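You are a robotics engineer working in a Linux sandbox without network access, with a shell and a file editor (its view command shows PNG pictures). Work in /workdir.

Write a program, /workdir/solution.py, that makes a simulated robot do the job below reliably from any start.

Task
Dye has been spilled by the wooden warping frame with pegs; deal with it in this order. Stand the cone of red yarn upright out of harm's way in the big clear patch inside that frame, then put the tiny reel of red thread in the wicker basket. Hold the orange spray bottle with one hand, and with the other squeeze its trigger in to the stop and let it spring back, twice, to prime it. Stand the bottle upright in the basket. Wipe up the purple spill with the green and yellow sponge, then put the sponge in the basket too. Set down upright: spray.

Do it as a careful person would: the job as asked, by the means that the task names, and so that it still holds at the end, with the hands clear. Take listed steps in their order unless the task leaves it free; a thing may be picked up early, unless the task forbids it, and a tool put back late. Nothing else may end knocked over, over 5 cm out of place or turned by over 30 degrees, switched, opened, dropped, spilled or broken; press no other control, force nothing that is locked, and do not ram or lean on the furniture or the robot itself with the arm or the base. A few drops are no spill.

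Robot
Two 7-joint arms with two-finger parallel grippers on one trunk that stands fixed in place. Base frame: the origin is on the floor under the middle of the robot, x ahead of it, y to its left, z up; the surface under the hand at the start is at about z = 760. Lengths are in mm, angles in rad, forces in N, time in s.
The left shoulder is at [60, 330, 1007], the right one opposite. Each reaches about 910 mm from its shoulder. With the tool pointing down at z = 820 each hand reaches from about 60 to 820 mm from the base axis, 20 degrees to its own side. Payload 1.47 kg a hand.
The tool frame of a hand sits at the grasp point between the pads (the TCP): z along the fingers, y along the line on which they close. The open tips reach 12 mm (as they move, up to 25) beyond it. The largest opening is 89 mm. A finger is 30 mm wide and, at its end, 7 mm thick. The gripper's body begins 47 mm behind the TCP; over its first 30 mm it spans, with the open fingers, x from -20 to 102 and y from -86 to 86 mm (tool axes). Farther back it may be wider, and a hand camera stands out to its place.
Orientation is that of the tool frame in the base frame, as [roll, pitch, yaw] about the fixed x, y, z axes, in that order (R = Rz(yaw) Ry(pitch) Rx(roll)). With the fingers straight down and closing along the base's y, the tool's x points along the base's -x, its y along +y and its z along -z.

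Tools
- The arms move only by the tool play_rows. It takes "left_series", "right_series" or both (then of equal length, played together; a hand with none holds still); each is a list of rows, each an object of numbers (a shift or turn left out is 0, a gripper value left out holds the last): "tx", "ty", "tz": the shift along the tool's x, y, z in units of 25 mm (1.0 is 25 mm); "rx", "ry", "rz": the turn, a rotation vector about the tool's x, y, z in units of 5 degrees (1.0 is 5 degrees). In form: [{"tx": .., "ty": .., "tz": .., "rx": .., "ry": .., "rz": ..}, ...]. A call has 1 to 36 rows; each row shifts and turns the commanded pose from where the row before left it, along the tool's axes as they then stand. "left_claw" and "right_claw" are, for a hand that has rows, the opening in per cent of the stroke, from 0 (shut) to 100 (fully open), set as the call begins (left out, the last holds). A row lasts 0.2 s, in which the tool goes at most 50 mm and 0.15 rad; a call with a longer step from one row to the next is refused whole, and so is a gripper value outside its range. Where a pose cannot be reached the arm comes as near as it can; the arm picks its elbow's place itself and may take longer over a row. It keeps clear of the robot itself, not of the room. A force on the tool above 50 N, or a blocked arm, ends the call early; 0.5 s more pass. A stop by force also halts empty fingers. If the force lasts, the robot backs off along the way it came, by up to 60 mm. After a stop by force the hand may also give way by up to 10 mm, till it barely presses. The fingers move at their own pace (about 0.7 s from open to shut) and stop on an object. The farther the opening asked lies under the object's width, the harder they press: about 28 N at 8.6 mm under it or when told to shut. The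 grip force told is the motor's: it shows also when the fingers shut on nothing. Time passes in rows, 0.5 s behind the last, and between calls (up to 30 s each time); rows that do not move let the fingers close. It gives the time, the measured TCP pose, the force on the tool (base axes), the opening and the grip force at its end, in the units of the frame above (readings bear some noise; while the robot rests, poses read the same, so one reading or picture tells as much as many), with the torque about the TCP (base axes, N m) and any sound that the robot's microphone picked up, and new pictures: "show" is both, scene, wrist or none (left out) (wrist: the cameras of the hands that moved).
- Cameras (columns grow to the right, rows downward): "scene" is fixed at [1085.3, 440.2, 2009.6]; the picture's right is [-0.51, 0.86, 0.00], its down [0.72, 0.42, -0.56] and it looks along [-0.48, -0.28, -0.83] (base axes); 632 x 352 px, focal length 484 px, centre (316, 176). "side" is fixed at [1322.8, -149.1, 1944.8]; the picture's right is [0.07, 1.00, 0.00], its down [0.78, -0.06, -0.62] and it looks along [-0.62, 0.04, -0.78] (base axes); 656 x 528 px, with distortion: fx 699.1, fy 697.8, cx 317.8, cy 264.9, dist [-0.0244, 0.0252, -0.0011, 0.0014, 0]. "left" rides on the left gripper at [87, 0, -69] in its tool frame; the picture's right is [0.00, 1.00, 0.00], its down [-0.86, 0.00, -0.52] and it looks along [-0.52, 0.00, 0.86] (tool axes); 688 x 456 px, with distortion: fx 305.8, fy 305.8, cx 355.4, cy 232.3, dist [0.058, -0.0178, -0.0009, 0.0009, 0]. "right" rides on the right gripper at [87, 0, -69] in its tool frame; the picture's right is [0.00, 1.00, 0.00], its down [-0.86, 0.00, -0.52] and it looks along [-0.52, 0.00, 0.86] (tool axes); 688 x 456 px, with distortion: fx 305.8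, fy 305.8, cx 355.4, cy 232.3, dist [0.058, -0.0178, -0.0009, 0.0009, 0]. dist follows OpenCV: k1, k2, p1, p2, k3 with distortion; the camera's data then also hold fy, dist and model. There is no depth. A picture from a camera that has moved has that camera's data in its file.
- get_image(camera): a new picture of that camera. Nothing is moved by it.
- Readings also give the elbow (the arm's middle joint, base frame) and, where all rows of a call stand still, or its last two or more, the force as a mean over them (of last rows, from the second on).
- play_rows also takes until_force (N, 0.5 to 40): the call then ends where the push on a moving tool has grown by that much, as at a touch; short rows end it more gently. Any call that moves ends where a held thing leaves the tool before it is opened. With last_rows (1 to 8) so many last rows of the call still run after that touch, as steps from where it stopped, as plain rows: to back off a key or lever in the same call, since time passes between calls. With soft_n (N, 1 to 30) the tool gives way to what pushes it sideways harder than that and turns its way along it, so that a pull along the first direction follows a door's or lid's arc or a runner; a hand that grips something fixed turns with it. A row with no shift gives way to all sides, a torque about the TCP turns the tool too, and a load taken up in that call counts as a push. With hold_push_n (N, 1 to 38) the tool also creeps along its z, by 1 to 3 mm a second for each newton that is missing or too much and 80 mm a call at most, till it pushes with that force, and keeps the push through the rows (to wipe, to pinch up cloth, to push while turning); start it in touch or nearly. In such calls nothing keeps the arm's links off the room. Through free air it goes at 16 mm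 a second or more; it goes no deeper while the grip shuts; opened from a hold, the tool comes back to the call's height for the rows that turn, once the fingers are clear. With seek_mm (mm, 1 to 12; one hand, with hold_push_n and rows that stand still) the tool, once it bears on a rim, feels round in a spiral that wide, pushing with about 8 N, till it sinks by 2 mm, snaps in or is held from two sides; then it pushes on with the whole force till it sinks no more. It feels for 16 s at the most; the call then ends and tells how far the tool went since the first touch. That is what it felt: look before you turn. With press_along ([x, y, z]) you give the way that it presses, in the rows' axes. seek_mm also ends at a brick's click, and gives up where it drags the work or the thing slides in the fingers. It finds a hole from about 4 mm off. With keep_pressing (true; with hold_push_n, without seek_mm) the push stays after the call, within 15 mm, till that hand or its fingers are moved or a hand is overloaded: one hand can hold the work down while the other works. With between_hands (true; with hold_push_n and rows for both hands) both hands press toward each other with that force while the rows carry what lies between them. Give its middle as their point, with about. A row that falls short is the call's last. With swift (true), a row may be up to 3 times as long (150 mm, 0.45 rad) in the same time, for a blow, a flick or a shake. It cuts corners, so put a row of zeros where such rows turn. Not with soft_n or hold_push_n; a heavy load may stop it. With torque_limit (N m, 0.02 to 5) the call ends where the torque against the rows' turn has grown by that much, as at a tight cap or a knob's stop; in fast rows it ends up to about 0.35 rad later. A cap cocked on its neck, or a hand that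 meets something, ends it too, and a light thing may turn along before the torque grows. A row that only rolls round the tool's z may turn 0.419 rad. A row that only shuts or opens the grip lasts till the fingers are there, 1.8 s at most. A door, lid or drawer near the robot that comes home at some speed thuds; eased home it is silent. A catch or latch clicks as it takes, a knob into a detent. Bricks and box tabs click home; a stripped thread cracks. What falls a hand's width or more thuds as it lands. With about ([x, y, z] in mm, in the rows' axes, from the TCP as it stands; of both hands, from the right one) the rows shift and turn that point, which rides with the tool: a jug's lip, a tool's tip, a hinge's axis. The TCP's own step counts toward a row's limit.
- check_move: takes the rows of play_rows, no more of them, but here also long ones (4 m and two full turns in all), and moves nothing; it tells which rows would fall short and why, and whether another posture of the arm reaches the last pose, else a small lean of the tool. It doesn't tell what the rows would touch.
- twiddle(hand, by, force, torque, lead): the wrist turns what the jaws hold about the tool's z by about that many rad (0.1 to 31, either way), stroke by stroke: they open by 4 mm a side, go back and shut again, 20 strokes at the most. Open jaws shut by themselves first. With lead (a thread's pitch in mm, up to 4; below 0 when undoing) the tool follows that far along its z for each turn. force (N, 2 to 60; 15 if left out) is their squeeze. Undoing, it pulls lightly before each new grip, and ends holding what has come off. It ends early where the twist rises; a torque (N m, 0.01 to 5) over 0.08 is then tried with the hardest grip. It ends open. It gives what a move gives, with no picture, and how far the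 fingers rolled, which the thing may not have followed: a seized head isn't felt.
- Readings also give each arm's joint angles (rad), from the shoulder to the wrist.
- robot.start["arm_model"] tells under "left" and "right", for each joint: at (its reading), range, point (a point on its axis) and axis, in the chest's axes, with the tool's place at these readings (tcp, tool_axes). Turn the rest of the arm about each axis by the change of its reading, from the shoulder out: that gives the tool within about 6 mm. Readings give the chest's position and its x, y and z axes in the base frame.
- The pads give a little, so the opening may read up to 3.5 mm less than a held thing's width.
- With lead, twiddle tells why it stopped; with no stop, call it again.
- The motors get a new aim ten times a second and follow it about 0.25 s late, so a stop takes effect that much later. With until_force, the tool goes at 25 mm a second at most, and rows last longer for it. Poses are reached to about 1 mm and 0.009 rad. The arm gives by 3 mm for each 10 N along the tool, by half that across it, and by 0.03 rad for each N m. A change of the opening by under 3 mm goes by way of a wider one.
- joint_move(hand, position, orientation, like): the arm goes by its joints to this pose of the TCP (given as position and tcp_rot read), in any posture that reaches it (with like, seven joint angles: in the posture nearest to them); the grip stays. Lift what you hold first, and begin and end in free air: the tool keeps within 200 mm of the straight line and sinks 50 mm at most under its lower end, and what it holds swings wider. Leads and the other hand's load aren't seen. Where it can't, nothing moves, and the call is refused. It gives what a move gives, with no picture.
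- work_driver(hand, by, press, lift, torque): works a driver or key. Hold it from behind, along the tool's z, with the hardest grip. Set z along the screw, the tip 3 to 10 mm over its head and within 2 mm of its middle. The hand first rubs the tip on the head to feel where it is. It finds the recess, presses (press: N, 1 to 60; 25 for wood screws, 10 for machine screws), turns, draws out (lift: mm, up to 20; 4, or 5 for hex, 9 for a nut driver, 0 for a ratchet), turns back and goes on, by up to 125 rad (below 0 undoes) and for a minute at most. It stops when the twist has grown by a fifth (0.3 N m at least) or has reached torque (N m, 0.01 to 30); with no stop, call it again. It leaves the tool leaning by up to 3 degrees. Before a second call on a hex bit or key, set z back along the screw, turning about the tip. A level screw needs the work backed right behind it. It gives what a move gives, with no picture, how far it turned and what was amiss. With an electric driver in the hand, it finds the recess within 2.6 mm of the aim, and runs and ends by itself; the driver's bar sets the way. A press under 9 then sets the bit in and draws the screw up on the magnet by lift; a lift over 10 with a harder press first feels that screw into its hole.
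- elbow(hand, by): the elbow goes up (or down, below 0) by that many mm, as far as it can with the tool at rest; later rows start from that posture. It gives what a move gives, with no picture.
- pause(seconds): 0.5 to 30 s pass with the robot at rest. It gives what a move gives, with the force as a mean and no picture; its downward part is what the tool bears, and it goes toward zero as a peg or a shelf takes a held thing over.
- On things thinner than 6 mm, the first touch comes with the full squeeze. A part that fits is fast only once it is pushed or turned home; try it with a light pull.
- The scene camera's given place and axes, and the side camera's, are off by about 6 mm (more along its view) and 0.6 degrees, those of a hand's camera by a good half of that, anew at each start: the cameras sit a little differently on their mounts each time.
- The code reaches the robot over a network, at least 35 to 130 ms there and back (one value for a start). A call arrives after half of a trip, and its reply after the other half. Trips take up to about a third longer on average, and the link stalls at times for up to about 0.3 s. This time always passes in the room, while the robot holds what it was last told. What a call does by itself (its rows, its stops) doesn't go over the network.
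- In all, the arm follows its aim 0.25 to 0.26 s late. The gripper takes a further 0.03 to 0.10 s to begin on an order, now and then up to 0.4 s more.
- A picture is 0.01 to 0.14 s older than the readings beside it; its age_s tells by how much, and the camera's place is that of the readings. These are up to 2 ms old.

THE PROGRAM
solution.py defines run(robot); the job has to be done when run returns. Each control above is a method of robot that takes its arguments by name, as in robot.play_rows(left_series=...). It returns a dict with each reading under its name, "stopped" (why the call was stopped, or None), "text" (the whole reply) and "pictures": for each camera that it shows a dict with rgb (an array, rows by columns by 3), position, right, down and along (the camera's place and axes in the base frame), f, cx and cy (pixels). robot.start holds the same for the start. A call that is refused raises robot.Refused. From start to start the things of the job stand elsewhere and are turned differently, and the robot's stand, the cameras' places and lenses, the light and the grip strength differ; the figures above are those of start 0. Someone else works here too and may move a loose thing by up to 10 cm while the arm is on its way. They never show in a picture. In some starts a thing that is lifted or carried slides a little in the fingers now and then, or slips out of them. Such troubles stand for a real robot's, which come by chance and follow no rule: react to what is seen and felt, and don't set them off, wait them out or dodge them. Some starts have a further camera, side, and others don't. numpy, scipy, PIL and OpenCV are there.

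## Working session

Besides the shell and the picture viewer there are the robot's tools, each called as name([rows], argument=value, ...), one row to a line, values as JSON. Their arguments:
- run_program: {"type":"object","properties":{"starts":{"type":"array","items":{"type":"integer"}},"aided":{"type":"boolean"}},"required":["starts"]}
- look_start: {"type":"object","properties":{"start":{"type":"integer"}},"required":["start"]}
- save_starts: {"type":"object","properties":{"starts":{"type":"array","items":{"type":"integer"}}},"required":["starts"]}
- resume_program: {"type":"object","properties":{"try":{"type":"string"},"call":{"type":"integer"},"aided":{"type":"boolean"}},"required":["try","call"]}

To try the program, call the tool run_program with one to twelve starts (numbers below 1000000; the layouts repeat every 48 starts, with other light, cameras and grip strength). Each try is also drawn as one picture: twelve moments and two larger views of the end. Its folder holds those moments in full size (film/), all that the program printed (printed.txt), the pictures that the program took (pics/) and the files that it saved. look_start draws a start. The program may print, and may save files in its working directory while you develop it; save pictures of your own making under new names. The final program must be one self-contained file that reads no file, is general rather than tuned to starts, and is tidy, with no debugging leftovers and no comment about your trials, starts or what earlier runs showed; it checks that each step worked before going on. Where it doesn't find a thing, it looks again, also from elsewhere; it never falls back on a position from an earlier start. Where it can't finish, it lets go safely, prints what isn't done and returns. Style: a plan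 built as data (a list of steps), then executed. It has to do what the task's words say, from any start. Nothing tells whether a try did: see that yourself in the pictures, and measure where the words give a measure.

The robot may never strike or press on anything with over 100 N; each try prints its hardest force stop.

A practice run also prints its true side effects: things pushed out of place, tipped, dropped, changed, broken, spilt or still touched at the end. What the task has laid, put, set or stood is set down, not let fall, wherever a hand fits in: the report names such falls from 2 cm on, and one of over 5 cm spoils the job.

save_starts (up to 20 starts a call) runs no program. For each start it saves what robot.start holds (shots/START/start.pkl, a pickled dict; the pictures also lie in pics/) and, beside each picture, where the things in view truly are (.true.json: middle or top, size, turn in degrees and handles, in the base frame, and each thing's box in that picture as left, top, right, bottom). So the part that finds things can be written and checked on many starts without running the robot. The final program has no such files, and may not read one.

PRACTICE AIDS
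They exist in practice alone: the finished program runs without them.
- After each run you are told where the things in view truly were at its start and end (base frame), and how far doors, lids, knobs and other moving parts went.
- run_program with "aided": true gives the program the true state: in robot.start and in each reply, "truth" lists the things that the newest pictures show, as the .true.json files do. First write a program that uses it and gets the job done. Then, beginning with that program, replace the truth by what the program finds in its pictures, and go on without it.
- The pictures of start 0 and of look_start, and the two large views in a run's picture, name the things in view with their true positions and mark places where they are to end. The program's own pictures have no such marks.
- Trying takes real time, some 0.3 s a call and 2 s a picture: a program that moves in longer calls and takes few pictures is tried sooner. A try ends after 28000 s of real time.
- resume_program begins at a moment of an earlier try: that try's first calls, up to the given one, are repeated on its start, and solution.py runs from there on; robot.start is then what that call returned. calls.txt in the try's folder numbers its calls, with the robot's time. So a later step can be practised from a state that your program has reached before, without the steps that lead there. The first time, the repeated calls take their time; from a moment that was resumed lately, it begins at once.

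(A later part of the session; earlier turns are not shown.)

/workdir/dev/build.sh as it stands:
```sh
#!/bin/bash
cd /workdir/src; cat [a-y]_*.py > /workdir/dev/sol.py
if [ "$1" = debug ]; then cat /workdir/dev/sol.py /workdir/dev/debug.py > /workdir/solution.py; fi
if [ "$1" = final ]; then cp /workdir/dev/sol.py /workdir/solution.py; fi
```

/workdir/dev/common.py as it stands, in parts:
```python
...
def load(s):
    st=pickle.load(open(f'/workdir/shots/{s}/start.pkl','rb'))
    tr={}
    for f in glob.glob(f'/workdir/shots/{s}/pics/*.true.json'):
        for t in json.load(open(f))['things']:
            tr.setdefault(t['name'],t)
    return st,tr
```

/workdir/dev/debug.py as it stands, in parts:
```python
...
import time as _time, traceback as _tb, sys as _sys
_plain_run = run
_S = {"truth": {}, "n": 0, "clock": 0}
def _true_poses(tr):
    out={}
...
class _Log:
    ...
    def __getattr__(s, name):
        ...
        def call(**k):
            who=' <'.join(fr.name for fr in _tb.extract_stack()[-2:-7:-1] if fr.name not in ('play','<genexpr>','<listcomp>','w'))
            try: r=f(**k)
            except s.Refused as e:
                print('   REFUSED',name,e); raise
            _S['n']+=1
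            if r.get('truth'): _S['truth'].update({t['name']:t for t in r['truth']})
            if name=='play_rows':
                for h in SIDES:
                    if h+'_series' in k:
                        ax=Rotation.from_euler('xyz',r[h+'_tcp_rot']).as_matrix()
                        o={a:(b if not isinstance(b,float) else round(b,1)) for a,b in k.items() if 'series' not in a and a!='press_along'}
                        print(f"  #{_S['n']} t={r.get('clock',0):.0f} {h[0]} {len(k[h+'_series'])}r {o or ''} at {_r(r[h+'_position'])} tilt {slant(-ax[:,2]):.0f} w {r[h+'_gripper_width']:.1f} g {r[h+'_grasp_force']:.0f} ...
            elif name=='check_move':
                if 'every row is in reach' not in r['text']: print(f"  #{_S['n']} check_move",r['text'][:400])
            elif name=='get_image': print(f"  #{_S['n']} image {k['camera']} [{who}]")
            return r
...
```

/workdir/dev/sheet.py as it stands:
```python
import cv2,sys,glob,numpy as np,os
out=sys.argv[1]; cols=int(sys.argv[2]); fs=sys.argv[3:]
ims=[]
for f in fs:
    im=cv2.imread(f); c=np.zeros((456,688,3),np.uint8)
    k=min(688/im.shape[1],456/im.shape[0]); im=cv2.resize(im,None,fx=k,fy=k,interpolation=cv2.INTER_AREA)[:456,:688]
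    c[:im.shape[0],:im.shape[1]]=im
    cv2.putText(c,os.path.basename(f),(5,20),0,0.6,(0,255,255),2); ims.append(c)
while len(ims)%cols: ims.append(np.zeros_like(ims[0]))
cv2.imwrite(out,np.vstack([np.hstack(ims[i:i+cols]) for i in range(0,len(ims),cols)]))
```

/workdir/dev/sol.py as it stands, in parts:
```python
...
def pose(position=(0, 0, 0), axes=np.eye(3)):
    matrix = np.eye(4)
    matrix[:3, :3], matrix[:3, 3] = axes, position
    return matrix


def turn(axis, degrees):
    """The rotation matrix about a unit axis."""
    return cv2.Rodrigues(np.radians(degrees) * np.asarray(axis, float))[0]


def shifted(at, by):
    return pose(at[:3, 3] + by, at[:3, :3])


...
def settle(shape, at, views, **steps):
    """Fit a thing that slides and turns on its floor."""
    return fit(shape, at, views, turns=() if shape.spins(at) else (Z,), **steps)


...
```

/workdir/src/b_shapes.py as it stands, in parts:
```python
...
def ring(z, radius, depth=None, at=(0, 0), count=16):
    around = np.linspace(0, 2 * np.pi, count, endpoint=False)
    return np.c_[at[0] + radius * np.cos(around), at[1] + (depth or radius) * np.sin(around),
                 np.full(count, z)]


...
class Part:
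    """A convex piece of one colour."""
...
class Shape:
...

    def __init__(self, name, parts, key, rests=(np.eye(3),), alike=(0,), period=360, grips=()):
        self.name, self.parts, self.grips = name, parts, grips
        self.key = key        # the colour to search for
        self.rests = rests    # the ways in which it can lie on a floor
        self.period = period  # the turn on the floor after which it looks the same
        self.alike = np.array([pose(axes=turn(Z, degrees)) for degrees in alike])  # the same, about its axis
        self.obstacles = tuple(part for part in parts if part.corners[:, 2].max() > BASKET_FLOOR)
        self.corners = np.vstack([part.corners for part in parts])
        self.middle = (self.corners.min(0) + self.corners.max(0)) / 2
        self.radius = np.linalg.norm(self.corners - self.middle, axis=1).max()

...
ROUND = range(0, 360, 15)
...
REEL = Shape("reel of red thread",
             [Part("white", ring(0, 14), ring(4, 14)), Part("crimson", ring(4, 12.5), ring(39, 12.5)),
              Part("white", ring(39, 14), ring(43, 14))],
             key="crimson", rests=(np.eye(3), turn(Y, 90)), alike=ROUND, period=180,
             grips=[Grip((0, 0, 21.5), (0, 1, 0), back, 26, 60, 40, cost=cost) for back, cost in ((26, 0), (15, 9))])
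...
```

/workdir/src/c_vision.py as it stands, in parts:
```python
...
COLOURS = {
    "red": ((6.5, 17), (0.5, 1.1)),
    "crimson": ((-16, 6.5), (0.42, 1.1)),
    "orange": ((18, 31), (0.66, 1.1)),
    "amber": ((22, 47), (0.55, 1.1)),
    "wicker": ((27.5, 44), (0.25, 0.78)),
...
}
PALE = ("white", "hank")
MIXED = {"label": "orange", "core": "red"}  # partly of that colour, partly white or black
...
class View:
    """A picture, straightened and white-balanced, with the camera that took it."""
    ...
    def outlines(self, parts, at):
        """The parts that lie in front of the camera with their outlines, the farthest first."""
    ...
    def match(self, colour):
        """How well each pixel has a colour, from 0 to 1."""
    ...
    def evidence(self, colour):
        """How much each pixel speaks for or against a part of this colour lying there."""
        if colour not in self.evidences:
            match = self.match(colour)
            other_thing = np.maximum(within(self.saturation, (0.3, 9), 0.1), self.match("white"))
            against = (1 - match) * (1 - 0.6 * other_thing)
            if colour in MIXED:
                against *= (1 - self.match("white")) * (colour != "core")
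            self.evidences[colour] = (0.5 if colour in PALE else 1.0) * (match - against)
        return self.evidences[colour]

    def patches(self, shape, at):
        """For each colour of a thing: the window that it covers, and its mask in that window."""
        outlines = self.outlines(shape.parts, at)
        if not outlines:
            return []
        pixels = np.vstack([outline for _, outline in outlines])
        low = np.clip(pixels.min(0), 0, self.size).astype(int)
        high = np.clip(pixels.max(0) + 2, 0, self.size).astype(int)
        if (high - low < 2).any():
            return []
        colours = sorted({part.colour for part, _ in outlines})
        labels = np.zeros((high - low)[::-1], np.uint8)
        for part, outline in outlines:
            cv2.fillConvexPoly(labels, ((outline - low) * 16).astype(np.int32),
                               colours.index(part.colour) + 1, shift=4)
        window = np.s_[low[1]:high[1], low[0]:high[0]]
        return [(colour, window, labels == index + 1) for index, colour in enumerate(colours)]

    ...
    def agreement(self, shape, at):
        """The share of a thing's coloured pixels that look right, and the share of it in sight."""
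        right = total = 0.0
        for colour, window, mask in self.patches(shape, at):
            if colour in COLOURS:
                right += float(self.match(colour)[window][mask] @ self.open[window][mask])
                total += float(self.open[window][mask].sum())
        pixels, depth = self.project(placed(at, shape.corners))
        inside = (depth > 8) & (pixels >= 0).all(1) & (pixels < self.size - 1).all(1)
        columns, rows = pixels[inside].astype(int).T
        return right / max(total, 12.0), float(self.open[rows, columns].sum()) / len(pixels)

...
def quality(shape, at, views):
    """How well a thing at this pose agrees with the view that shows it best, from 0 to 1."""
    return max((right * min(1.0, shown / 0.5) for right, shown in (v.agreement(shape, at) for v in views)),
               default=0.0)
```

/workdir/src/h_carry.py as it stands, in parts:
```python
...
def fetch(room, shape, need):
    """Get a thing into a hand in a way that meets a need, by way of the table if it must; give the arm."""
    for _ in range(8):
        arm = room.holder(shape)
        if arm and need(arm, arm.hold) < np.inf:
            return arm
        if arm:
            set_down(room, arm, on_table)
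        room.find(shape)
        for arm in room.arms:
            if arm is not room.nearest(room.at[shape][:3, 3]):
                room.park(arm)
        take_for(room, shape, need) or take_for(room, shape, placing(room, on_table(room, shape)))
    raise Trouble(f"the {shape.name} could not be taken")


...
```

View /workdir/dev/s1.png

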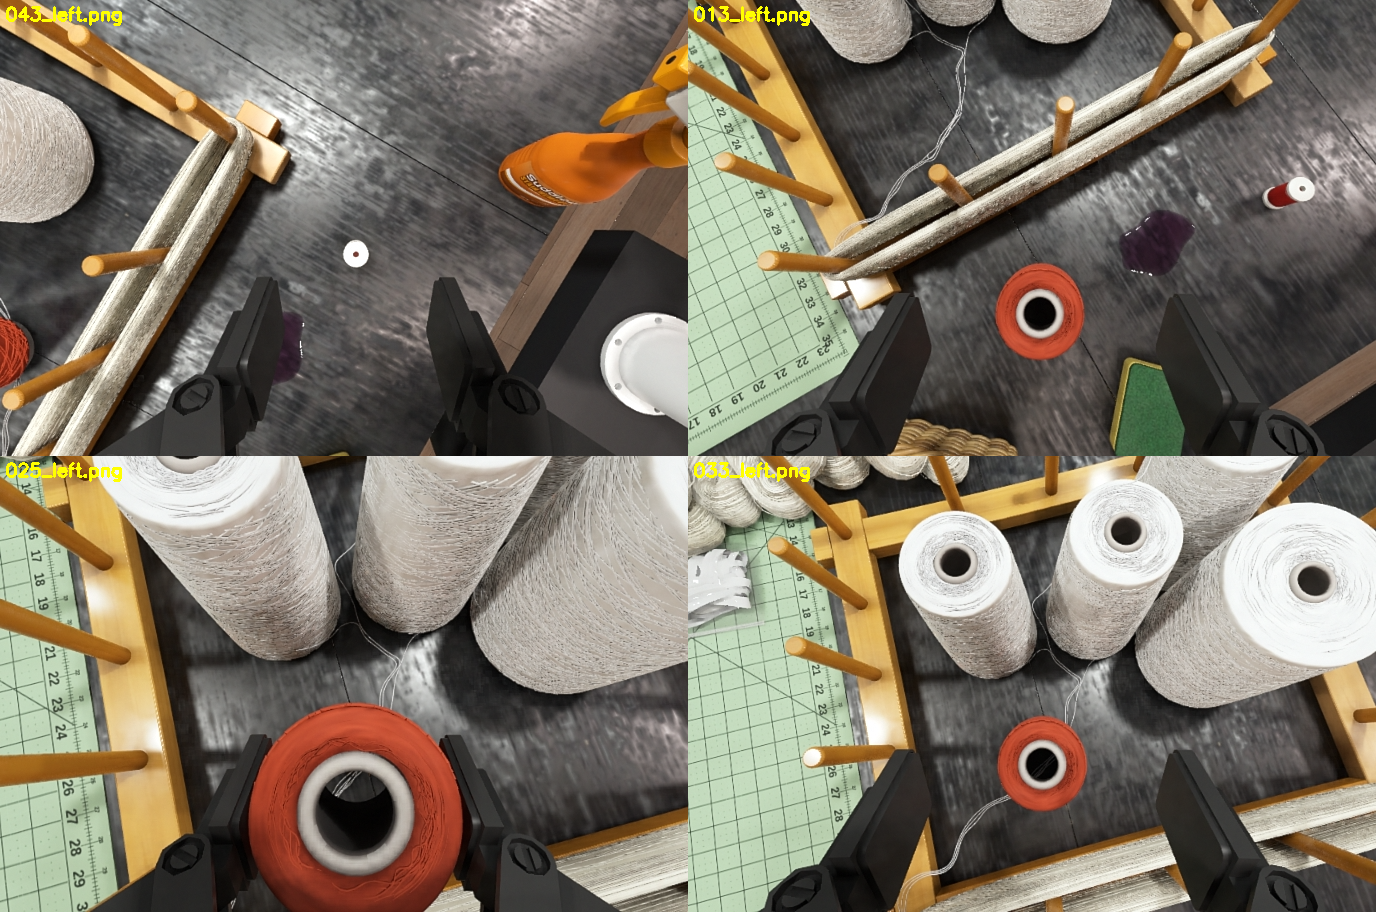

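```bash
cd /workdir; python3 - <<'E'
p='src/b_shapes.py'; s=open(p).read()
s=s.replace("period=360, grips=()):\n        self.name, self.parts, self.grips = name, parts, grips\n",
"period=360, grips=(), halo=()):\n        self.name, self.parts, self.grips = name, parts, grips\n        self.halo = halo      # where it should have a darker surround\n")
s=s.replace('''[Part("white", ring(0, 14), ring(4, 14)), Part("crimson", ring(4, 12.5), ring(39, 12.5)),
              Part("white", ring(39, 14), ring(43, 14))],
             key="crimson", rests=(np.eye(3), turn(Y, 90)), alike=ROUND, period=180,''',
'''[Part("flange", ring(0, 14), ring(4, 14)), Part("crimson", ring(4, 12.5), ring(39, 12.5)),
              Part("flange", ring(39, 14), ring(43, 14))],
             halo=[Part("halo", ring(z - 6, 19), ring(z + 6, 19)) for z in (2, 41)],
             key="crimson", rests=(np.eye(3), turn(Y, 90)), alike=ROUND, period=180,''')
open(p,'w').write(s)
p='src/c_vision.py'; s=open(p).read()
s=s.replace('PALE = ("white", "hank")','PALE = ("white", "hank", "flange", "halo")')
s=s.replace('''            self.evidences[colour] = (0.5 if colour in PALE else 1.0) * (match - against)
''','''            self.evidences[colour] = (0.5 if colour in PALE else 1.0) * (-match if colour == "halo" else match - against)
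''')
s=s.replace("outlines = self.outlines(shape.parts, at)\n        if not outlines:","outlines = self.outlines(shape.halo, at) + self.outlines(shape.parts, at)\n        if not outlines:")
s=s.replace('''            if colour in COLOURS:
                right += float(self.match(colour)[window][mask] @ self.open[window][mask])
                total += float(self.open[window][mask].sum())
''','''            matching = float(self.match(colour)[window][mask] @ self.open[window][mask])
            if colour == "halo":
                right -= matching
            elif colour in (*COLOURS, "flange"):
                right += matching
                total += float(self.open[window][mask].sum())
''')
open(p,'w').write(s)
p='src/h_carry.py'; s=open(p).read()
s=s.replace("for _ in range(8):","for _ in range(5):")
open(p,'w').write(s)
p='dev/debug.py'; s=open(p).read()
s=s.replace("            _S['n']+=1\n","            _S['n']+=1\n            if _S['n']>_MAX: raise RuntimeError('too many calls')\n").replace("_plain_run = run\n","_plain_run = run\n_MAX = 230\n")
open(p,'w').write(s)
E
dev/build.sh debug; cat dev/t1.py; cat > dev/pic.py <<'E'
from ov import *
import re
def picture(f):
    p=json.load(open(f.replace('.png','.json'))); p['rgb']=cv2.imread(f)[:,:,::-1].copy(); return p
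def view_of(f): return View(picture(f),near='scene' not in f and 'side' not in f)
E
cd dev; python3 - <<'E'
from pic import *
import glob
T=pose((454,-265,760))
for f in sorted(glob.glob('../runs/010_start0/pics/0[0-5]*.png')):
    if 'side' in f: continue
    v=view_of(f); g=shifted(T,(6,-5,0)); at,sc=settle(REEL,g,[v],step=4)
    print(f[-14:],(at-T)[:3,3].round(1),round(sc),np.round(v.agreement(REEL,at),2), [round(quality(REEL,settle(REEL,shifted(T,(dx,dy,0)),[v],step=4)[0],[v]),2) for dx,dy in ((60,-60),(-60,-60),(0,-100),(60,60))])
E
```

```text
from ov import *
import sys,time
def tcp(st,h): return pose(st[h+'_position'],Rotation.from_euler('xyz',st[h+'_tcp_rot']).as_matrix())
def views_of(st):
    hands=[(hand_parts(89),tcp(st,h)) for h in SIDES]
    return [View(st['pictures'][c],c!='scene').without(hands,3 if c=='scene' else 10) for c in ('scene','left','right')]
if __name__=='__main__':
  for s in range(int(sys.argv[1]),int(sys.argv[2])):
    st,tr=load(s); T=true_poses(tr); V=views_of(st); known={}; line=f'{s:2d} '
    for shape in (CONE,BOTTLE,BASKET,SPONGE,REEL):
        t0=time.time()
        vs=[v.without([(o.parts,a) for o,a in known.items() if o is not BASKET],2) for v in V]
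        at,sc=search(shape,vs,lambda p:TABLE)
        if at is None: line+=f'| {shape.name[:4]} none '; continue
        known[shape]=at; q=quality(shape,at,vs)
        if shape in T:
            d=shape.centre(at)-shape.centre(T[shape]); y=np.degrees(np.arctan2(*(T[shape][:3,:3].T@at[:3,:3])[1::-1,0])); y=0 if shape.round else (y+shape.period/2)%shape.period-shape.period/2
            bad='!!' if np.linalg.norm(d)>10 or abs(y)>8 or at[2,2]<.99 else '  '
            line+=f'| {shape.name[:4]} {d[0]:4.0f} {d[1]:4.0f} {y:4.0f} q{q:.2f} {time.time()-t0:.1f}s{bad}'
        else: line+=f'| {shape.name[:4]} {shape.centre(at).round()} {at[2,2]:.1f} q{q:.2f}'
    print(line,flush=True)
s/000_left.png [ 6. -5.  0.] 0 [0. 0.] [0.0, 0.0, 0.0, 0.0]
/000_right.png [11. -7.  0.] 15 [0.19 1.  ] [-0.01, 0.26, 0.18, 0.13]
/000_scene.png [16. -8.  0.] 38 [0.68 1.  ] [0.0, 0.0, 0.0, 0.0]
/005_scene.png [16. -8.  0.] 37 [0.68 1.  ] [0.0, 0.0, 0.0, 0.0]
s/006_left.png [  0. -10.   0.] 86 [0.68 0.59] [0.0, 0.0, 0.05, 0.0]
/007_right.png [5. 2. 0.] 108 [0.43 1.  ] [0.05, 0.24, 0.09, -0.02]
s/013_left.png [1.5 0.5 0. ] 419 [0.61 1.  ] [-0.03, 0.0, 0.1, -0.01]
s/016_left.png [0.5 1.5 0. ] 583 [0.56 0.67] [0.0, 0.0, 0.0, -0.01]
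s/019_left.png [-3.  2.  0.] -15 [-0.35  0.04] [0.0, 0.0, 0.0, 0.19]
s/025_left.png [ 6. -5.  0.] 0 [0. 0.] [0.0, 0.0, 0.0, 0.0]
s/033_left.png [ 6. -5.  0.] 0 [0. 0.] [0.0, 0.0, 0.0, 0.0]
/036_scene.png [16. -8.  0.] 37 [0.68 1.  ] [0.0, 0.0, 0.0, 0.0]
s/037_left.png [ -0.5 -13.    0. ] 112 [0.8 0.5] [0.0, 0.0, 0.0, 0.0]
/038_right.png [3.5 3.  0. ] 119 [0.51 1.  ] [0.13, 0.24, 0.06, 0.01]
s/043_left.png [1.  0.5 0. ] 261 [0.93 1.  ] [0.2, -0.01, 0.05, 0.07]
/047_scene.png [16. -8.  0.] 35 [0.67 1.  ] [0.0, 0.0, 0.0, 0.0]
s/048_left.png [ -0.5 -10.    0. ] 82 [0.67 0.57] [0.0, 0.0, 0.0, 0.0]
/049_right.png [4. 3. 0.] 119 [0.52 1.  ] [0.1, 0.24, 0.05, 0.01]
s/054_left.png [1. 0. 0.] 252 [0.91 1.  ] [0.23, 0.0, -0.0, -0.0]
/058_scene.png [18. -7.  0.] 35 [0.66 1.  ] [0.0, 0.0, 0.0, 0.0]
s/059_left.png [  0.  -13.5   0. ] 107 [0.78 0.5 ] [0.0, 0.0, 0.0, 0.0]
```

run_program(starts=[0], aided=true)

```text
start 0: the program ran to its end; ended at 317 s after 166 calls; force stops 0; side effects: none; picture: runs/011_start0/film.png
truly, at the start (base frame, mm): small yarn cone middle [491.0, 50.0, 847.0], turned -134.0 degrees; space inside the warping board top [750.0, 70.0, 760.0], turned -90.0 degrees; thread spool middle [454.0, -265.0, 781.0], turned 68.0 degrees; wicker basket middle [361.0, 256.0, 805.0], turned -43.0 degrees; stain remover spray middle [323.0, -446.0, 872.0], turned 180.0 degrees; stain remover spray trigger middle [354.0, -446.0, 940.0], turned to -0.0 degrees (shut 0.0, open 20.0); basket top [361.0, 256.0, 768.0], turned -43.0 degrees; sponge middle [329.0, 7.0, 776.0]; taut yarn hank middle [626.0, -50.0, 813.0], turned -90.0 degrees; yarn snippet middle [738.0, 55.0, 761.0]; yarn end middle [762.0, 82.0, 769.0]; yarn end middle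 [756.0, 57.0, 770.0]
truly, at the end (base frame, mm): small yarn cone middle [754.0, 51.0, 847.0], turned -116.0 degrees; space inside the warping board top [750.0, 70.0, 760.0], turned -90.0 degrees; thread spool middle [365.0, 185.0, 789.0], turned 39.0 degrees; wicker basket middle [361.0, 256.0, 805.0], turned -43.0 degrees; stain remover spray middle [313.0, 250.0, 880.0], turned 93.0 degrees; stain remover spray trigger middle [315.0, 220.0, 948.0], turned to -0.0 degrees (shut 0.0, open 20.0); basket top [361.0, 256.0, 768.0], turned -43.0 degrees; sponge middle [389.0, 256.0, 784.0]
truly, parts that move: stain remover spray trigger turns from 0 (shut) to 20 (open) degrees: -0 at the start, -0 to 20 on the way, -0 at the end
 -3.4, 6.5] [move <wipe <carry_out <carry_out]  
  #147 t=277 l 13r {'hold_push_n': 6.0} at [443, -155, 803] tilt 10 w 40.4 g 7 F [1.2, 3.2, 5.8] [move <wipe <carry_out <carry_out]  
  #148 t=279 l 5r  at [440, -158, 839] tilt 9 w 39.6 g 4 F [0.0, 1.0, -0.1] [move <wipe <carry_out <carry_out]  
  #149 t=286 l 33r  at [450, -74, 962] tilt 15 w 39.6 g 5 F [0.5, 0.6, 0.1] [move <travel <look_at <look_for_dye]  
  #150 image left [view <look <_dlook <look_at <look_for_dye]
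     look ('left',) 0.1s: sponge*[464, -89, 944] sl25 e[-2, 2, 9] 
  #151 image right [view <look <_dlook <look_for_dye <wipe]
     look ('right',) 0.3s: basket[365, 254, 804] e[4, -2, 0] a2; sponge*[464, -89, 944] sl25 e[-2, 2, 9] 
   done cpu 6s dye 0 patch [762, 45, 760]
== put the sponge in the basket
  #153 t=292 l 21r  at [387, 258, 1017] tilt 10 w 39.6 g 5 F [-0.5, -0.3, 0.2] [move <travel <set_down <put]  
  #154 image left [view <look <_dlook <set_down <put]
     look ('left',) 0.1s: basket[360, 255, 804] e[-1, -1, 0] a0; sponge*[397, 259, 993] e[1, 1, 10] a-0 
  #156 t=294 l 4r  at [379, 256, 1064] tilt 10 w 39.6 g 5 F [-1.1, 0.6, -0.1] [move <travel <set_down <put]  
  #157 image left [view <look <_dlook <set_down <put]
     look ('left',) 0.1s: basket[361, 255, 804] e[0, -1, 0] a-0; sponge*[389, 256, 1039] e[1, 0, 9] a0; reel[362, 184, 790] e[-3, -1, 0] 
  #159 t=296 l 3r  at [379, 256, 1064] tilt 10 w 39.6 g 4 F [0.4, -0.2, -0.4] [move <travel <set_down <put]  
  #160 t=304 l 36r {'until_force': 4.0} at [376, 254, 888] tilt 10 w 39.6 g 5 F [-0.6, -0.5, -0.6] [move <set_down <put <carry_out]  
  #161 t=306 l 10r {'until_force': 4.0} at [376, 254, 840] tilt 10 w 39.6 g 5 F [0.8, 0.2, 0.6] [move <set_down <put <carry_out]  
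  #162 t=309 l 9r {'until_force': 3.0} at [380, 256, 822] tilt 10 w 39.6 g 4 F [-0.3, -0.5, -0.3] [move <set_down <put <carry_out]  
  #163 t=310 l 2r {'left_claw': 74.2} at [380, 256, 822] tilt 10 w 65.4 g 0 F [0.0, 0.3, -0.8] [fingers <let_go <set_down <put]  
  #164 t=314 l 14r  at [380, 257, 1029] tilt 10 w 65.4 g 0 F [-0.5, 0.4, -0.8] [move <back_off <set_down <put]  
  #165 image left [view <look <_dlook <set_down <put]
     look ('left',) 0.2s: bottle[312, 249, 880] e[-1, -1, 0] a-7; basket[360, 255, 804] e[-1, -1, 0] a-0; sponge[390, 256, 798] e[1, 0, 14] a-0; reel[363, 184, 790] e[-2, -1, 0] 
   done cpu 2s dye 0 patch [762, 45, 760]
The job is done.
  #166 t=317 l 14r  at [350, 512, 1102] tilt 0 w 65.4 g 0 F [1.2, 0.5, 1.2] [move <travel <park <run]
```

```bash
cd /workdir; grep -v "image " runs/011_start0/printed.txt | cut -c1-260 | tail -n +24
```

```text
  #25 t=55 l 2r {'left_claw': 100.0} at [756, 46, 910] tilt 36 w 89.0 g 0 F [-0.2, -1.1, -0.7] [fingers <let_go <set_down <put]  
  #26 t=57 l 9r  at [757, 47, 1029] tilt 36 w 89.0 g 0 F [-0.6, 0.0, -0.6] [move <back_off <set_down <put]  
     look ('left',) 0.1s: cone[755, 51, 847] e[1, 0, 0] 
   done cpu 1s dye 4748 patch [762, 45, 760]
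== put the reel of red thread in the basket
  #28 t=62 l 18r  at [349, 511, 1098] tilt 0 w 89.0 g 0 F [0.7, 0.2, -0.1] [move <travel <park <survey]  
     look ('scene', 'left', 'right') 0.9s: cone[764, 43, 847] e[10, -8, 0]; bottle[326, -446, 872] e[3, 0, 0] a0; basket[366, 254, 804] e[5, -2, 0] a1; sponge[332, 7, 776] e[3, 0, 0] a-1; reel[457, -264, 782] e[3, 1, 0] 
  #33 t=66 l 2r {'left_claw': 67.4} at [349, 511, 1098] tilt 0 w 59.5 g 0 F [-0.6, -0.9, 0.4] [fingers <take <take_for <fetch]  
  #34 t=71 l 22r  at [449, -255, 1030] tilt 30 w 59.5 g 0 F [-1.1, -0.8, 0.7] [move <travel <take <take_for]  
     look ('left',) 0.2s: bottle[325, -445, 872] e[2, 1, 0] a0; reel[455, -265, 782] e[1, 0, 0] 
  #36 t=72 l 1r  at [449, -253, 1030] tilt 30 w 59.5 g 0 F [-0.5, -0.5, 0.8] [move <take <take_for <fetch]  
  #37 t=80 l 36r {'until_force': 6.0} at [451, -254, 854] tilt 30 w 59.5 g 0 F [-0.5, 0.6, -0.2] [move <feel <take <take_for]  
  #38 t=81 l 1r {'until_force': 6.0} at [450, -254, 850] tilt 30 w 59.5 g 0 F [0.3, 0.4, -0.1] [move <feel <take <take_for]  
     look ('left',) 0.1s: reel[455, -265, 782] e[1, 0, 0] 
  #40 t=83 l 10r {'until_force': 6.0} at [450, -255, 805] tilt 30 w 59.5 g 0 F [-0.8, -0.2, 0.2] [move <feel <take <take_for]  
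     look ('left',) 0.1s: reel[454, -265, 782] e[0, 0, 0] 
  #42 t=85 l 2r {'left_claw': 0.0} at [450, -255, 805] tilt 30 w 27.6 g 28 F [0.1, 0.6, 0.5] [fingers <take <take_for <fetch]  
  #43 t=87 l 5r  at [449, -254, 828] tilt 30 w 27.6 g 28 F [0.9, 0.4, -0.7] [move <take <take_for <fetch]  
  #45 t=93 l 25r  at [368, 212, 884] tilt 30 w 27.6 g 28 F [0.2, -0.2, -0.3] [move <travel <set_down <put]  
     look ('left',) 0.3s: basket[362, 257, 804] e[1, 1, 0] a0; sponge[330, 11, 776] e[1, 4, 0] a1; reel*[369, 205, 859] sl17 e[0, 5, -1] HOLD CHANGED
  #48 t=96 l 6r  at [363, 214, 886] tilt 48 w 27.6 g 28 F [0.4, 0.4, -0.2] [move <travel <set_down <put]  
  #49 t=99 l 13r {'until_force': 4.0} at [364, 215, 824] tilt 48 w 27.6 g 28 F [0.1, 1.0, 0.6] [move <set_down <put <carry_out]  
  #50 t=101 l 15r {'until_force': 3.0} at [363, 214, 812] tilt 48 w 27.6 g 28 F [0.0, 0.6, 0.3] [move <set_down <put <carry_out] STOP stopped in row 9 (left hand): the force on the tool changed by as much as was asked; the commanded pose now lies on the row's 
  #51 t=102 l 2r {'left_claw': 44.9} at [363, 214, 812] tilt 48 w 40.4 g 0 F [-0.2, -0.5, -0.3] [fingers <let_go <set_down <put]  
  #52 t=106 l 15r  at [364, 214, 1031] tilt 48 w 40.4 g 0 F [0.3, 0.1, -0.5] [move <back_off <set_down <put]  
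     look ('left',) 0.1s: sponge[331, 8, 776] e[2, 1, 0] a0; reel[366, 184, 790] e[1, -1, 0] 
   done cpu 4s dye 4748 patch [762, 45, 760]
== prime the spray bottle
  #54 t=112 l 25r  at [350, 510, 1101] tilt 0 w 40.4 g 0 F [0.2, -0.4, -0.4] [move <travel <park <survey]  
     look ('scene', 'left', 'right') 0.6s: cone[764, 43, 847] e[10, -8, 0]; bottle[326, -446, 872] e[3, 0, 0] a0; basket[362, 257, 804] e[1, 1, 0] a0; sponge[331, 8, 776] e[2, 1, 0] a0 
  #59 t=115 r 2r {'right_claw': 78.7} at [350, -509, 1101] tilt 0 w 70.0 g 0 F [0.4, 0.6, 0.2] [fingers <take <take_for <fetch]  
  #60 t=118 r 14r  at [316, -445, 1046] tilt 0 w 70.0 g 0 F [-0.1, -0.6, 0.4] [move <travel <take <take_for]  
     look ('right',) 0.4s: bottle[325, -445, 872] e[2, 1, 0] a0 
  #62 t=120 r 1r  at [316, -445, 1046] tilt 0 w 70.0 g 0 F [-0.5, 0.0, -1.2] [move <take <take_for <fetch]  
  #63 t=122 r 6r {'until_force': 6.0} at [316, -444, 1021] tilt 0 w 70.0 g 0 F [-1.3, 1.4, 0.4] [move <feel <take <take_for]  
     look ('right',) 0.1s: bottle[327, -445, 872] e[4, 1, 0] a0 
  #65 t=124 r 10r {'until_force': 6.0} at [317, -444, 976] tilt 0 w 70.0 g 0 F [-0.2, -0.8, 0.5] [move <feel <take <take_for]  
     look ('right',) 0.6s: bottle[326, -445, 872] e[3, 1, 0] a0 
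  #67 t=126 r 2r {'right_claw': 0.0} at [317, -444, 976] tilt 0 w 23.7 g 28 F [0.5, -0.1, 0.9] [fingers <take <take_for <fetch]  
  #68 t=128 r 5r  at [317, -445, 1000] tilt 0 w 23.7 g 28 F [-0.3, -1.5, -5.1] [move <take <take_for <fetch]  
  #70 t=132 r 15r  at [375, -137, 1008] tilt 0 w 23.7 g 27 F [-0.4, 0.2, -5.1] [move <travel <set_down <fetch]  
     look ('right',) 0.3s: bottle*[385, -136, 906] e[4, 1, 1] a0; basket[354, 261, 804] e[-7, 5, 0] a3; sponge[329, 9, 776] e[0, 2, 0] a3 
  #73 t=134 r 3r  at [373, -135, 1005] tilt 0 w 23.7 g 28 F [0.2, 0.2, -4.6] [move <travel <set_down <fetch]  
  #74 t=136 r 4r {'until_force': 4.0} at [373, -135, 989] tilt 0 w 23.7 g 28 F [-0.7, -0.3, -5.4] [move <set_down <fetch <prime]  
  #75 t=138 r 15r {'until_force': 3.0} at [374, -134, 976] tilt 0 w 23.7 g 28 F [-0.5, -0.3, -4.8] [move <set_down <fetch <prime] STOP stopped in row 10 (right hand): the force on the tool changed by as much as was asked; the commanded pose now lies on the row
  #76 t=140 r 2r {'right_claw': 61.8} at [373, -133, 976] tilt 0 w 54.7 g 0 F [0.4, 0.9, 0.2] [fingers <let_go <set_down <fetch]  
  #77 t=141 r 4r  at [373, -133, 1030] tilt 0 w 54.7 g 0 F [-0.4, 0.1, -0.5] [move <back_off <set_down <fetch]  
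     look ('right',) 1.1s: bottle[381, -134, 872] e[2, 1, 0] a-0; basket[358, 261, 804] e[-3, 5, 0] a1; sponge[329, 11, 776] e[0, 4, 0] a-1 
  #79 t=146 r 14r  at [349, -512, 1101] tilt 0 w 54.7 g 0 F [-0.5, -0.4, -0.8] [move <travel <park <take_for]  
  #81 t=148 l 2r {'left_claw': 78.7} at [350, 510, 1101] tilt 0 w 70.0 g 0 F [0.3, -0.9, -0.6] [fingers <take <take_for <fetch]  
  #82 t=152 l 19r  at [371, -134, 1042] tilt 20 w 70.0 g 0 F [0.1, 0.2, 0.6] [move <travel <take <take_for]  
     look ('left',) 0.3s: bottle[378, -136, 872] e[-2, -1, 0] a-0; basket[353, 247, 804] e[-8, -9, 0] a-2; sponge[330, 6, 776] e[1, -1, 0] a-1 
  #84 t=154 l 1r  at [365, -136, 1043] tilt 20 w 70.0 g 0 F [-0.5, 0.1, -0.4] [move <take <take_for <fetch]  
  #85 t=155 l 5r {'until_force': 6.0} at [365, -136, 1021] tilt 20 w 70.0 g 0 F [1.0, -0.3, 0.0] [move <feel <take <take_for]  
     look ('left',) 0.3s: bottle[377, -136, 872] e[-2, -1, 0] a-0; basket[351, 245, 804] e[-10, -11, 0] a1; sponge[330, 6, 776] e[1, -1, 0] a-0 
  #87 t=158 l 10r {'until_force': 6.0} at [364, -135, 977] tilt 20 w 70.0 g 0 F [-0.1, 0.2, 0.4] [move <feel <take <take_for]  
     look ('left',) 0.1s: bottle[376, -136, 872] e[-2, -1, 0] a-1; sponge[330, 6, 776] e[1, -1, 0] a0 
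  #89 t=160 l 2r {'left_claw': 0.0} at [364, -135, 976] tilt 20 w 23.8 g 28 F [-0.9, 0.8, -0.2] [fingers <take <take_for <fetch]  
  #90 t=161 l 5r  at [363, -135, 1002] tilt 20 w 23.8 g 28 F [-0.3, 0.2, -5.7] [move <take <take_for <fetch]  
  #91 t=163 l 4r  at [397, -101, 998] tilt 20 w 23.8 g 28 F [0.2, 0.4, -5.0] [move <travel <prime <carry_out]  
  #92 t=164 r 2r {'right_claw': 100.0} at [350, -511, 1100] tilt 0 w 88.6 g 0 F [0.1, 0.2, -0.7] [fingers <prime <carry_out <carry_out]  
  #93 t=168 r 16r  at [413, -190, 940] tilt 90 w 88.6 g 0 F [-0.4, -0.1, -0.1] [move <prime <carry_out <carry_out]  
  #95 t=170 r 3r  at [417, -161, 939] tilt 90 w 88.6 g 0 F [0.7, -0.6, 0.1] [move <prime <carry_out <carry_out]  
  #96 t=173 r 13r {'until_force': 6.0} at [417, -101, 939] tilt 90 w 88.6 g 0 F [0.1, -0.5, 0.1] [move <feel <prime <carry_out]  
  #97 t=174 r 2r  at [414, -101, 939] tilt 90 w 88.6 g 0 F [0.0, 0.4, -0.1] [move <prime <carry_out <carry_out]  
  #98 t=176 r 2r {'right_claw': 0.0} at [414, -103, 938] tilt 90 w 51.2 g 27 F [1.5, -3.7, -0.5] [fingers <prime <carry_out <carry_out]  heard: click
  #99 t=177 r 2r {'right_claw': 87.6} at [414, -101, 938] tilt 90 w 77.6 g 0 F [0.7, 0.7, -0.1] [fingers <prime <carry_out <carry_out]  
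  #102 t=180 r 1r  at [414, -101, 938] tilt 90 w 77.6 g 0 F [0.1, 0.5, -0.3] [move <prime <carry_out <carry_out]  
  #103 t=182 r 2r {'right_claw': 0.0} at [414, -103, 938] tilt 90 w 50.9 g 28 F [-0.2, -2.9, 0.0] [fingers <prime <carry_out <carry_out]  heard: click
  #104 t=183 r 2r {'right_claw': 87.6} at [414, -101, 939] tilt 90 w 78.3 g 0 F [0.5, -0.9, 0.2] [fingers <prime <carry_out <carry_out]  
  #106 t=186 r 2r {'right_claw': 100.0} at [414, -101, 939] tilt 90 w 88.8 g 0 F [0.3, -0.3, -0.6] [fingers <prime <carry_out <carry_out]  
  #107 t=188 r 8r  at [412, -192, 941] tilt 90 w 88.8 g 0 F [-0.9, -0.3, 0.7] [move <prime <carry_out <carry_out]  
  #108 t=190 r 6r  at [414, -193, 1139] tilt 90 w 88.8 g 0 F [0.3, 0.3, -0.3] [move <prime <carry_out <carry_out]  
  #109 t=193 r 14r  at [350, -509, 1103] tilt 0 w 88.8 g 0 F [0.2, -0.3, 0.0] [move <travel <park <prime]  
   done cpu 7s dye 4748 patch [762, 45, 760]
== stand the spray bottle in the basket
     look ('scene', 'left', 'right') 0.8s: cone[764, 43, 847] e[10, -8, 0]; bottle*[409, -100, 896] e[-4, 0, 1] a-0; basket[359, 253, 804] e[-2, -3, 0] a-2; sponge[330, 7, 776] e[1, 0, 0] a0 
  #114 t=199 l 22r  at [307, 255, 1089] tilt 20 w 23.8 g 28 F [-0.3, 0.3, -5.3] [move <travel <set_down <put]  
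     look ('left',) 0.2s: bottle*[307, 238, 982] e[-1, -2, -3] a0; basket[361, 256, 804] e[0, 0, 0] a1; sponge[330, 11, 776] e[1, 4, 0] a0; reel[365, 186, 790] e[0, 1, 0] HOLD CHANGED
  #117 t=201 l 3r  at [309, 257, 1093] tilt 18 w 23.8 g 28 F [0.1, 0.4, -4.8] [move <travel <set_down <put]  
  #118 t=205 l 19r {'until_force': 4.0} at [310, 257, 1004] tilt 18 w 23.8 g 28 F [0.7, 0.7, -5.6] [move <set_down <put <carry_out]  
  #119 t=208 l 15r {'until_force': 3.0} at [310, 258, 986] tilt 18 w 23.8 g 28 F [-0.3, -0.3, -5.5] [move <set_down <put <carry_out] STOP stopped in row 12 (left hand): the force on the tool changed by as much as was asked; the commanded pose now lies on the r
  #120 t=210 l 2r {'left_claw': 61.8} at [310, 258, 986] tilt 18 w 54.8 g 0 F [0.3, 0.2, -1.0] [fingers <let_go <set_down <put]  
  #121 t=211 l 3r  at [311, 258, 1030] tilt 18 w 54.8 g 0 F [0.9, -0.3, -0.8] [move <back_off <set_down <put]  
     look ('left',) 0.2s: bottle[315, 252, 880] e[2, 2, 0] a-2; basket[361, 257, 804] e[0, 1, 0] a0; reel[365, 186, 790] e[0, 1, 0] 
   done cpu 1s dye 4748 patch [762, 45, 760]
== wipe up the spill
  #123 t=217 l 25r  at [351, 510, 1101] tilt 0 w 54.8 g 0 F [0.4, 0.3, 0.2] [move <travel <park <look_at]  
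  #124 t=221 r 17r  at [453, -127, 1072] tilt 15 w 88.8 g 0 F [0.7, -0.8, 0.6] [move <travel <look_at <look_for_dye]  
     look ('right',) 0.1s: basket[361, 257, 804] e[0, 1, 0] a0; sponge[326, 8, 776] e[-3, 1, 0] a-0 
     look ('left',) 0.3s: bottle[315, 252, 880] e[2, 2, 0] a-2; basket[361, 257, 804] e[0, 1, 0] a0; sponge[326, 8, 776] e[-3, 1, 0] a-0; reel[364, 182, 790] e[-1, -3, 0] 
  #127 t=226 r 17r  at [351, -510, 1099] tilt 0 w 88.8 g 0 F [0.0, 0.3, 0.2] [move <travel <park <fetch]  
  #129 t=231 l 2r {'left_claw': 94.4} at [351, 509, 1101] tilt 0 w 83.5 g 0 F [0.3, 0.1, -0.9] [fingers <take <take_for <fetch]  
  #130 t=236 l 19r  at [320, 14, 1031] tilt 10 w 83.5 g 0 F [-0.4, 0.4, -0.1] [move <travel <take <take_for]  
     look ('left',) 0.8s: basket[360, 256, 804] e[-1, 0, 0] a0; sponge[330, 7, 776] e[1, 0, 0] a-0 
  #132 t=237 l 1r  at [323, 13, 1031] tilt 10 w 83.5 g 0 F [-0.2, -0.2, 0.3] [move <take <take_for <fetch]  
  #133 t=245 l 36r {'until_force': 6.0} at [323, 14, 851] tilt 10 w 83.5 g 0 F [0.0, 0.2, 0.2] [move <feel <take <take_for]  
  #134 t=246 l 1r {'until_force': 6.0} at [322, 14, 846] tilt 10 w 83.5 g 0 F [-0.2, 0.2, -0.4] [move <feel <take <take_for]  
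     look ('left',) 0.1s: sponge[329, 7, 776] e[0, 0, 0] a0 
  #136 t=249 l 10r {'until_force': 6.0} at [322, 13, 801] tilt 10 w 83.5 g 0 F [0.3, 0.6, -0.4] [move <feel <take <take_for]  
     look ('left',) 0.1s: sponge[329, 7, 776] e[0, 0, 0] a0 
  #138 t=250 l 2r {'left_claw': 42.7} at [322, 12, 804] tilt 10 w 40.8 g 7 F [-0.2, 0.5, 6.1] [fingers <take <take_for <fetch]  
  #139 t=252 l 5r  at [321, 13, 827] tilt 10 w 39.6 g 5 F [-1.1, 0.4, 0.4] [move <take <take_for <fetch]  
  #140 t=259 l 33r  at [442, -160, 830] tilt 10 w 39.6 g 4 F [-0.4, -1.0, -0.1] [move <travel <wipe <carry_out]  
  #141 t=262 l 17r {'until_force': 3.0} at [442, -161, 809] tilt 10 w 39.9 g 5 F [0.3, -0.9, 2.4] [move <wipe <carry_out <carry_out] STOP stopped in row 10 (left hand): the force on the tool changed by as much as was asked; the commanded pose now lies on the r
  #142 t=265 l 13r {'hold_push_n': 6.0} at [504, -54, 804] tilt 10 w 40.4 g 7 F [-2.6, -4.3, 5.7] [move <wipe <carry_out <carry_out]  
  #143 t=266 l 4r {'hold_push_n': 6.0} at [530, -64, 804] tilt 10 w 40.4 g 7 F [-4.1, 0.6, 6.2] [move <wipe <carry_out <carry_out]  
  #144 t=270 l 13r {'hold_push_n': 6.0} at [474, -172, 804] tilt 10 w 40.4 g 7 F [1.5, 3.3, 5.3] [move <wipe <carry_out <carry_out]  
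  #145 t=273 l 12r {'hold_push_n': 6.0} at [527, -72, 803] tilt 10 w 40.4 g 7 F [-1.0, -4.2, 6.0] [move <wipe <carry_out <carry_out]  
  #146 t=274 l 4r {'hold_push_n': 6.0} at [507, -50, 803] tilt 10 w 40.4 g 7 F [2.2, -3.4, 6.5] [move <wipe <carry_out <carry_out]  
  #147 t=277 l 13r {'hold_push_n': 6.0} at [443, -155, 803] tilt 10 w 40.4 g 7 F [1.2, 3.2, 5.8] [move <wipe <carry_out <carry_out]  
  #148 t=279 l 5r  at [440, -158, 839] tilt 9 w 39.6 g 4 F [0.0, 1.0, -0.1] [move <wipe <carry_out <carry_out]  
  #149 t=286 l 33r  at [450, -74, 962] tilt 15 w 39.6 g 5 F [0.5, 0.6, 0.1] [move <travel <look_at <look_for_dye]  
     look ('left',) 0.1s: sponge*[464, -89, 944] sl25 e[-2, 2, 9] 
     look ('right',) 0.3s: basket[365, 254, 804] e[4, -2, 0] a2; sponge*[464, -89, 944] sl25 e[-2, 2, 9] 
   done cpu 6s dye 0 patch [762, 45, 760]
== put the sponge in the basket
  #153 t=292 l 21r  at [387, 258, 1017] tilt 10 w 39.6 g 5 F [-0.5, -0.3, 0.2] [move <travel <set_down <put]  
     look ('left',) 0.1s: basket[360, 255, 804] e[-1, -1, 0] a0; sponge*[397, 259, 993] e[1, 1, 10] a-0 
  #156 t=294 l 4r  at [379, 256, 1064] tilt 10 w 39.6 g 5 F [-1.1, 0.6, -0.1] [move <travel <set_down <put]  
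     look ('left',) 0.1s: basket[361, 255, 804] e[0, -1, 0] a-0; sponge*[389, 256, 1039] e[1, 0, 9] a0; reel[362, 184, 790] e[-3, -1, 0] 
  #159 t=296 l 3r  at [379, 256, 1064] tilt 10 w 39.6 g 4 F [0.4, -0.2, -0.4] [move <travel <set_down <put]  
  #160 t=304 l 36r {'until_force': 4.0} at [376, 254, 888] tilt 10 w 39.6 g 5 F [-0.6, -0.5, -0.6] [move <set_down <put <carry_out]  
  #161 t=306 l 10r {'until_force': 4.0} at [376, 254, 840] tilt 10 w 39.6 g 5 F [0.8, 0.2, 0.6] [move <set_down <put <carry_out]  
  #162 t=309 l 9r {'until_force': 3.0} at [380, 256, 822] tilt 10 w 39.6 g 4 F [-0.3, -0.5, -0.3] [move <set_down <put <carry_out]  
  #163 t=310 l 2r {'left_claw': 74.2} at [380, 256, 822] tilt 10 w 65.4 g 0 F [0.0, 0.3, -0.8] [fingers <let_go <set_down <put]  
  #164 t=314 l 14r  at [380, 257, 1029] tilt 10 w 65.4 g 0 F [-0.5, 0.4, -0.8] [move <back_off <set_down <put]  
     look ('left',) 0.2s: bottle[312, 249, 880] e[-1, -1, 0] a-7; basket[360, 255, 804] e[-1, -1, 0] a-0; sponge[390, 256, 798] e[1, 0, 14] a-0; reel[363, 184, 790] e[-2, -1, 0] 
   done cpu 2s dye 0 patch [762, 45, 760]
The job is done.
  #166 t=317 l 14r  at [350, 512, 1102] tilt 0 w 65.4 g 0 F [1.2, 0.5, 1.2] [move <travel <park <run]  
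```

View /workdir/runs/011_start0/film.png

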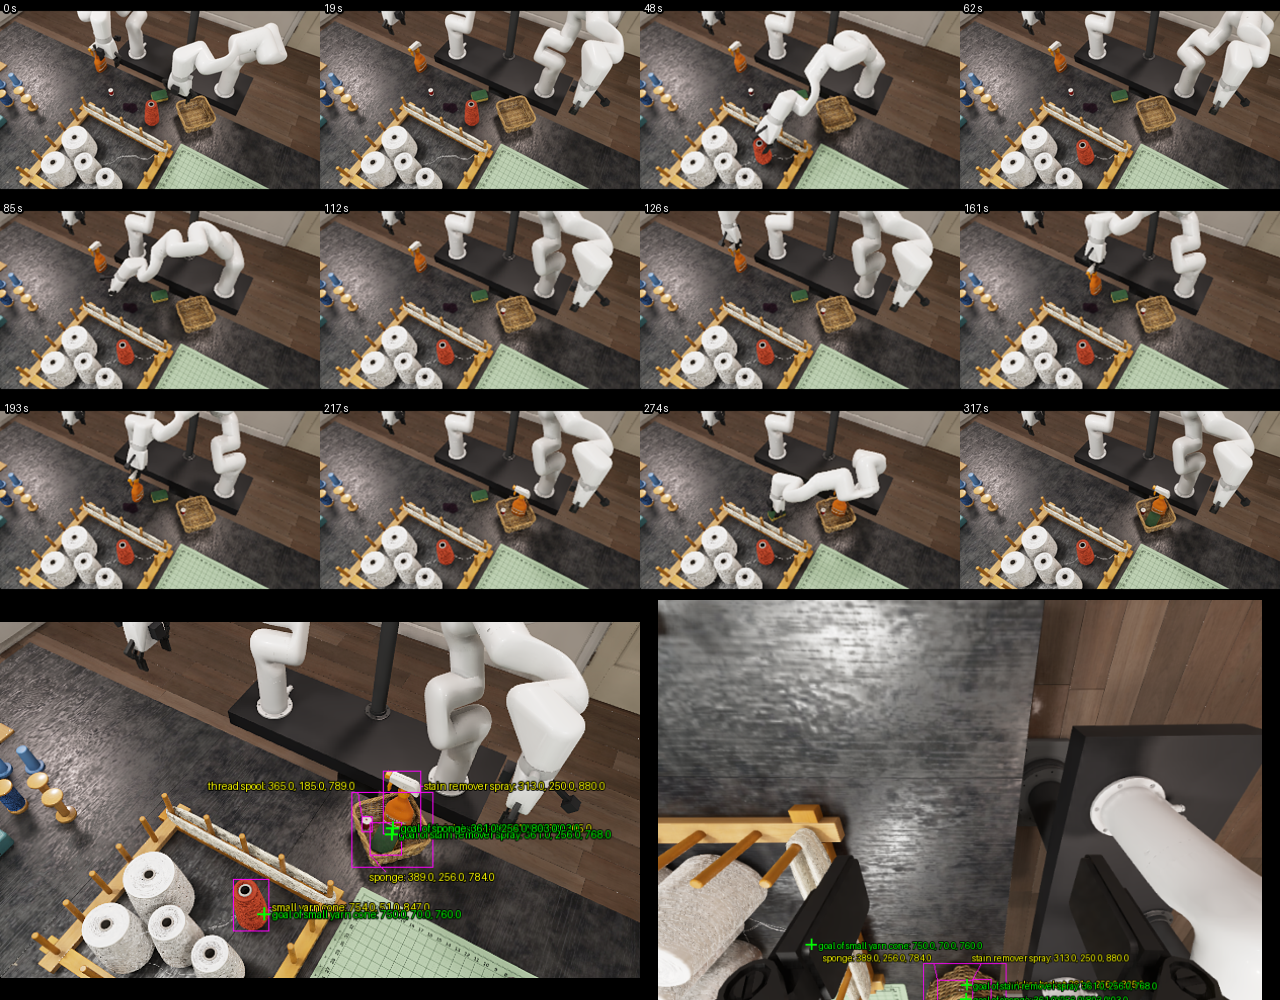

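```bash
cd /workdir/dev; ls ../runs/011_start0/pics | grep png | tr '\n' ' '
```

```text
000_left.png 000_right.png 000_scene.png 000_side.png 005_scene.png 006_left.png 007_right.png 012_left.png 016_left.png 019_left.png 026_left.png 034_left.png 037_scene.png 038_left.png 039_right.png 044_left.png 049_left.png 051_left.png 058_left.png 067_left.png 070_scene.png 071_left.png 072_right.png 077_right.png 080_right.png 082_right.png 088_right.png 097_right.png 103_left.png 106_left.png 108_left.png 115_right.png 123_right.png 134_scene.png 135_left.png 136_right.png 139_left.png 147_left.png 151_right.png 152_left.png 158_left.png 163_left.png 165_left.png 180_left.png 181_right.png 185_left.png 188_left.png 197_left.png 
```

```bash
cd /workdir/dev; python3 sheet.py s1.png 3 ../runs/011_start0/pics/{051_left,058_left,067_left,115_right,139_left,147_left,165_left,180_left,197_left}.png
```

```text
(no output)
```

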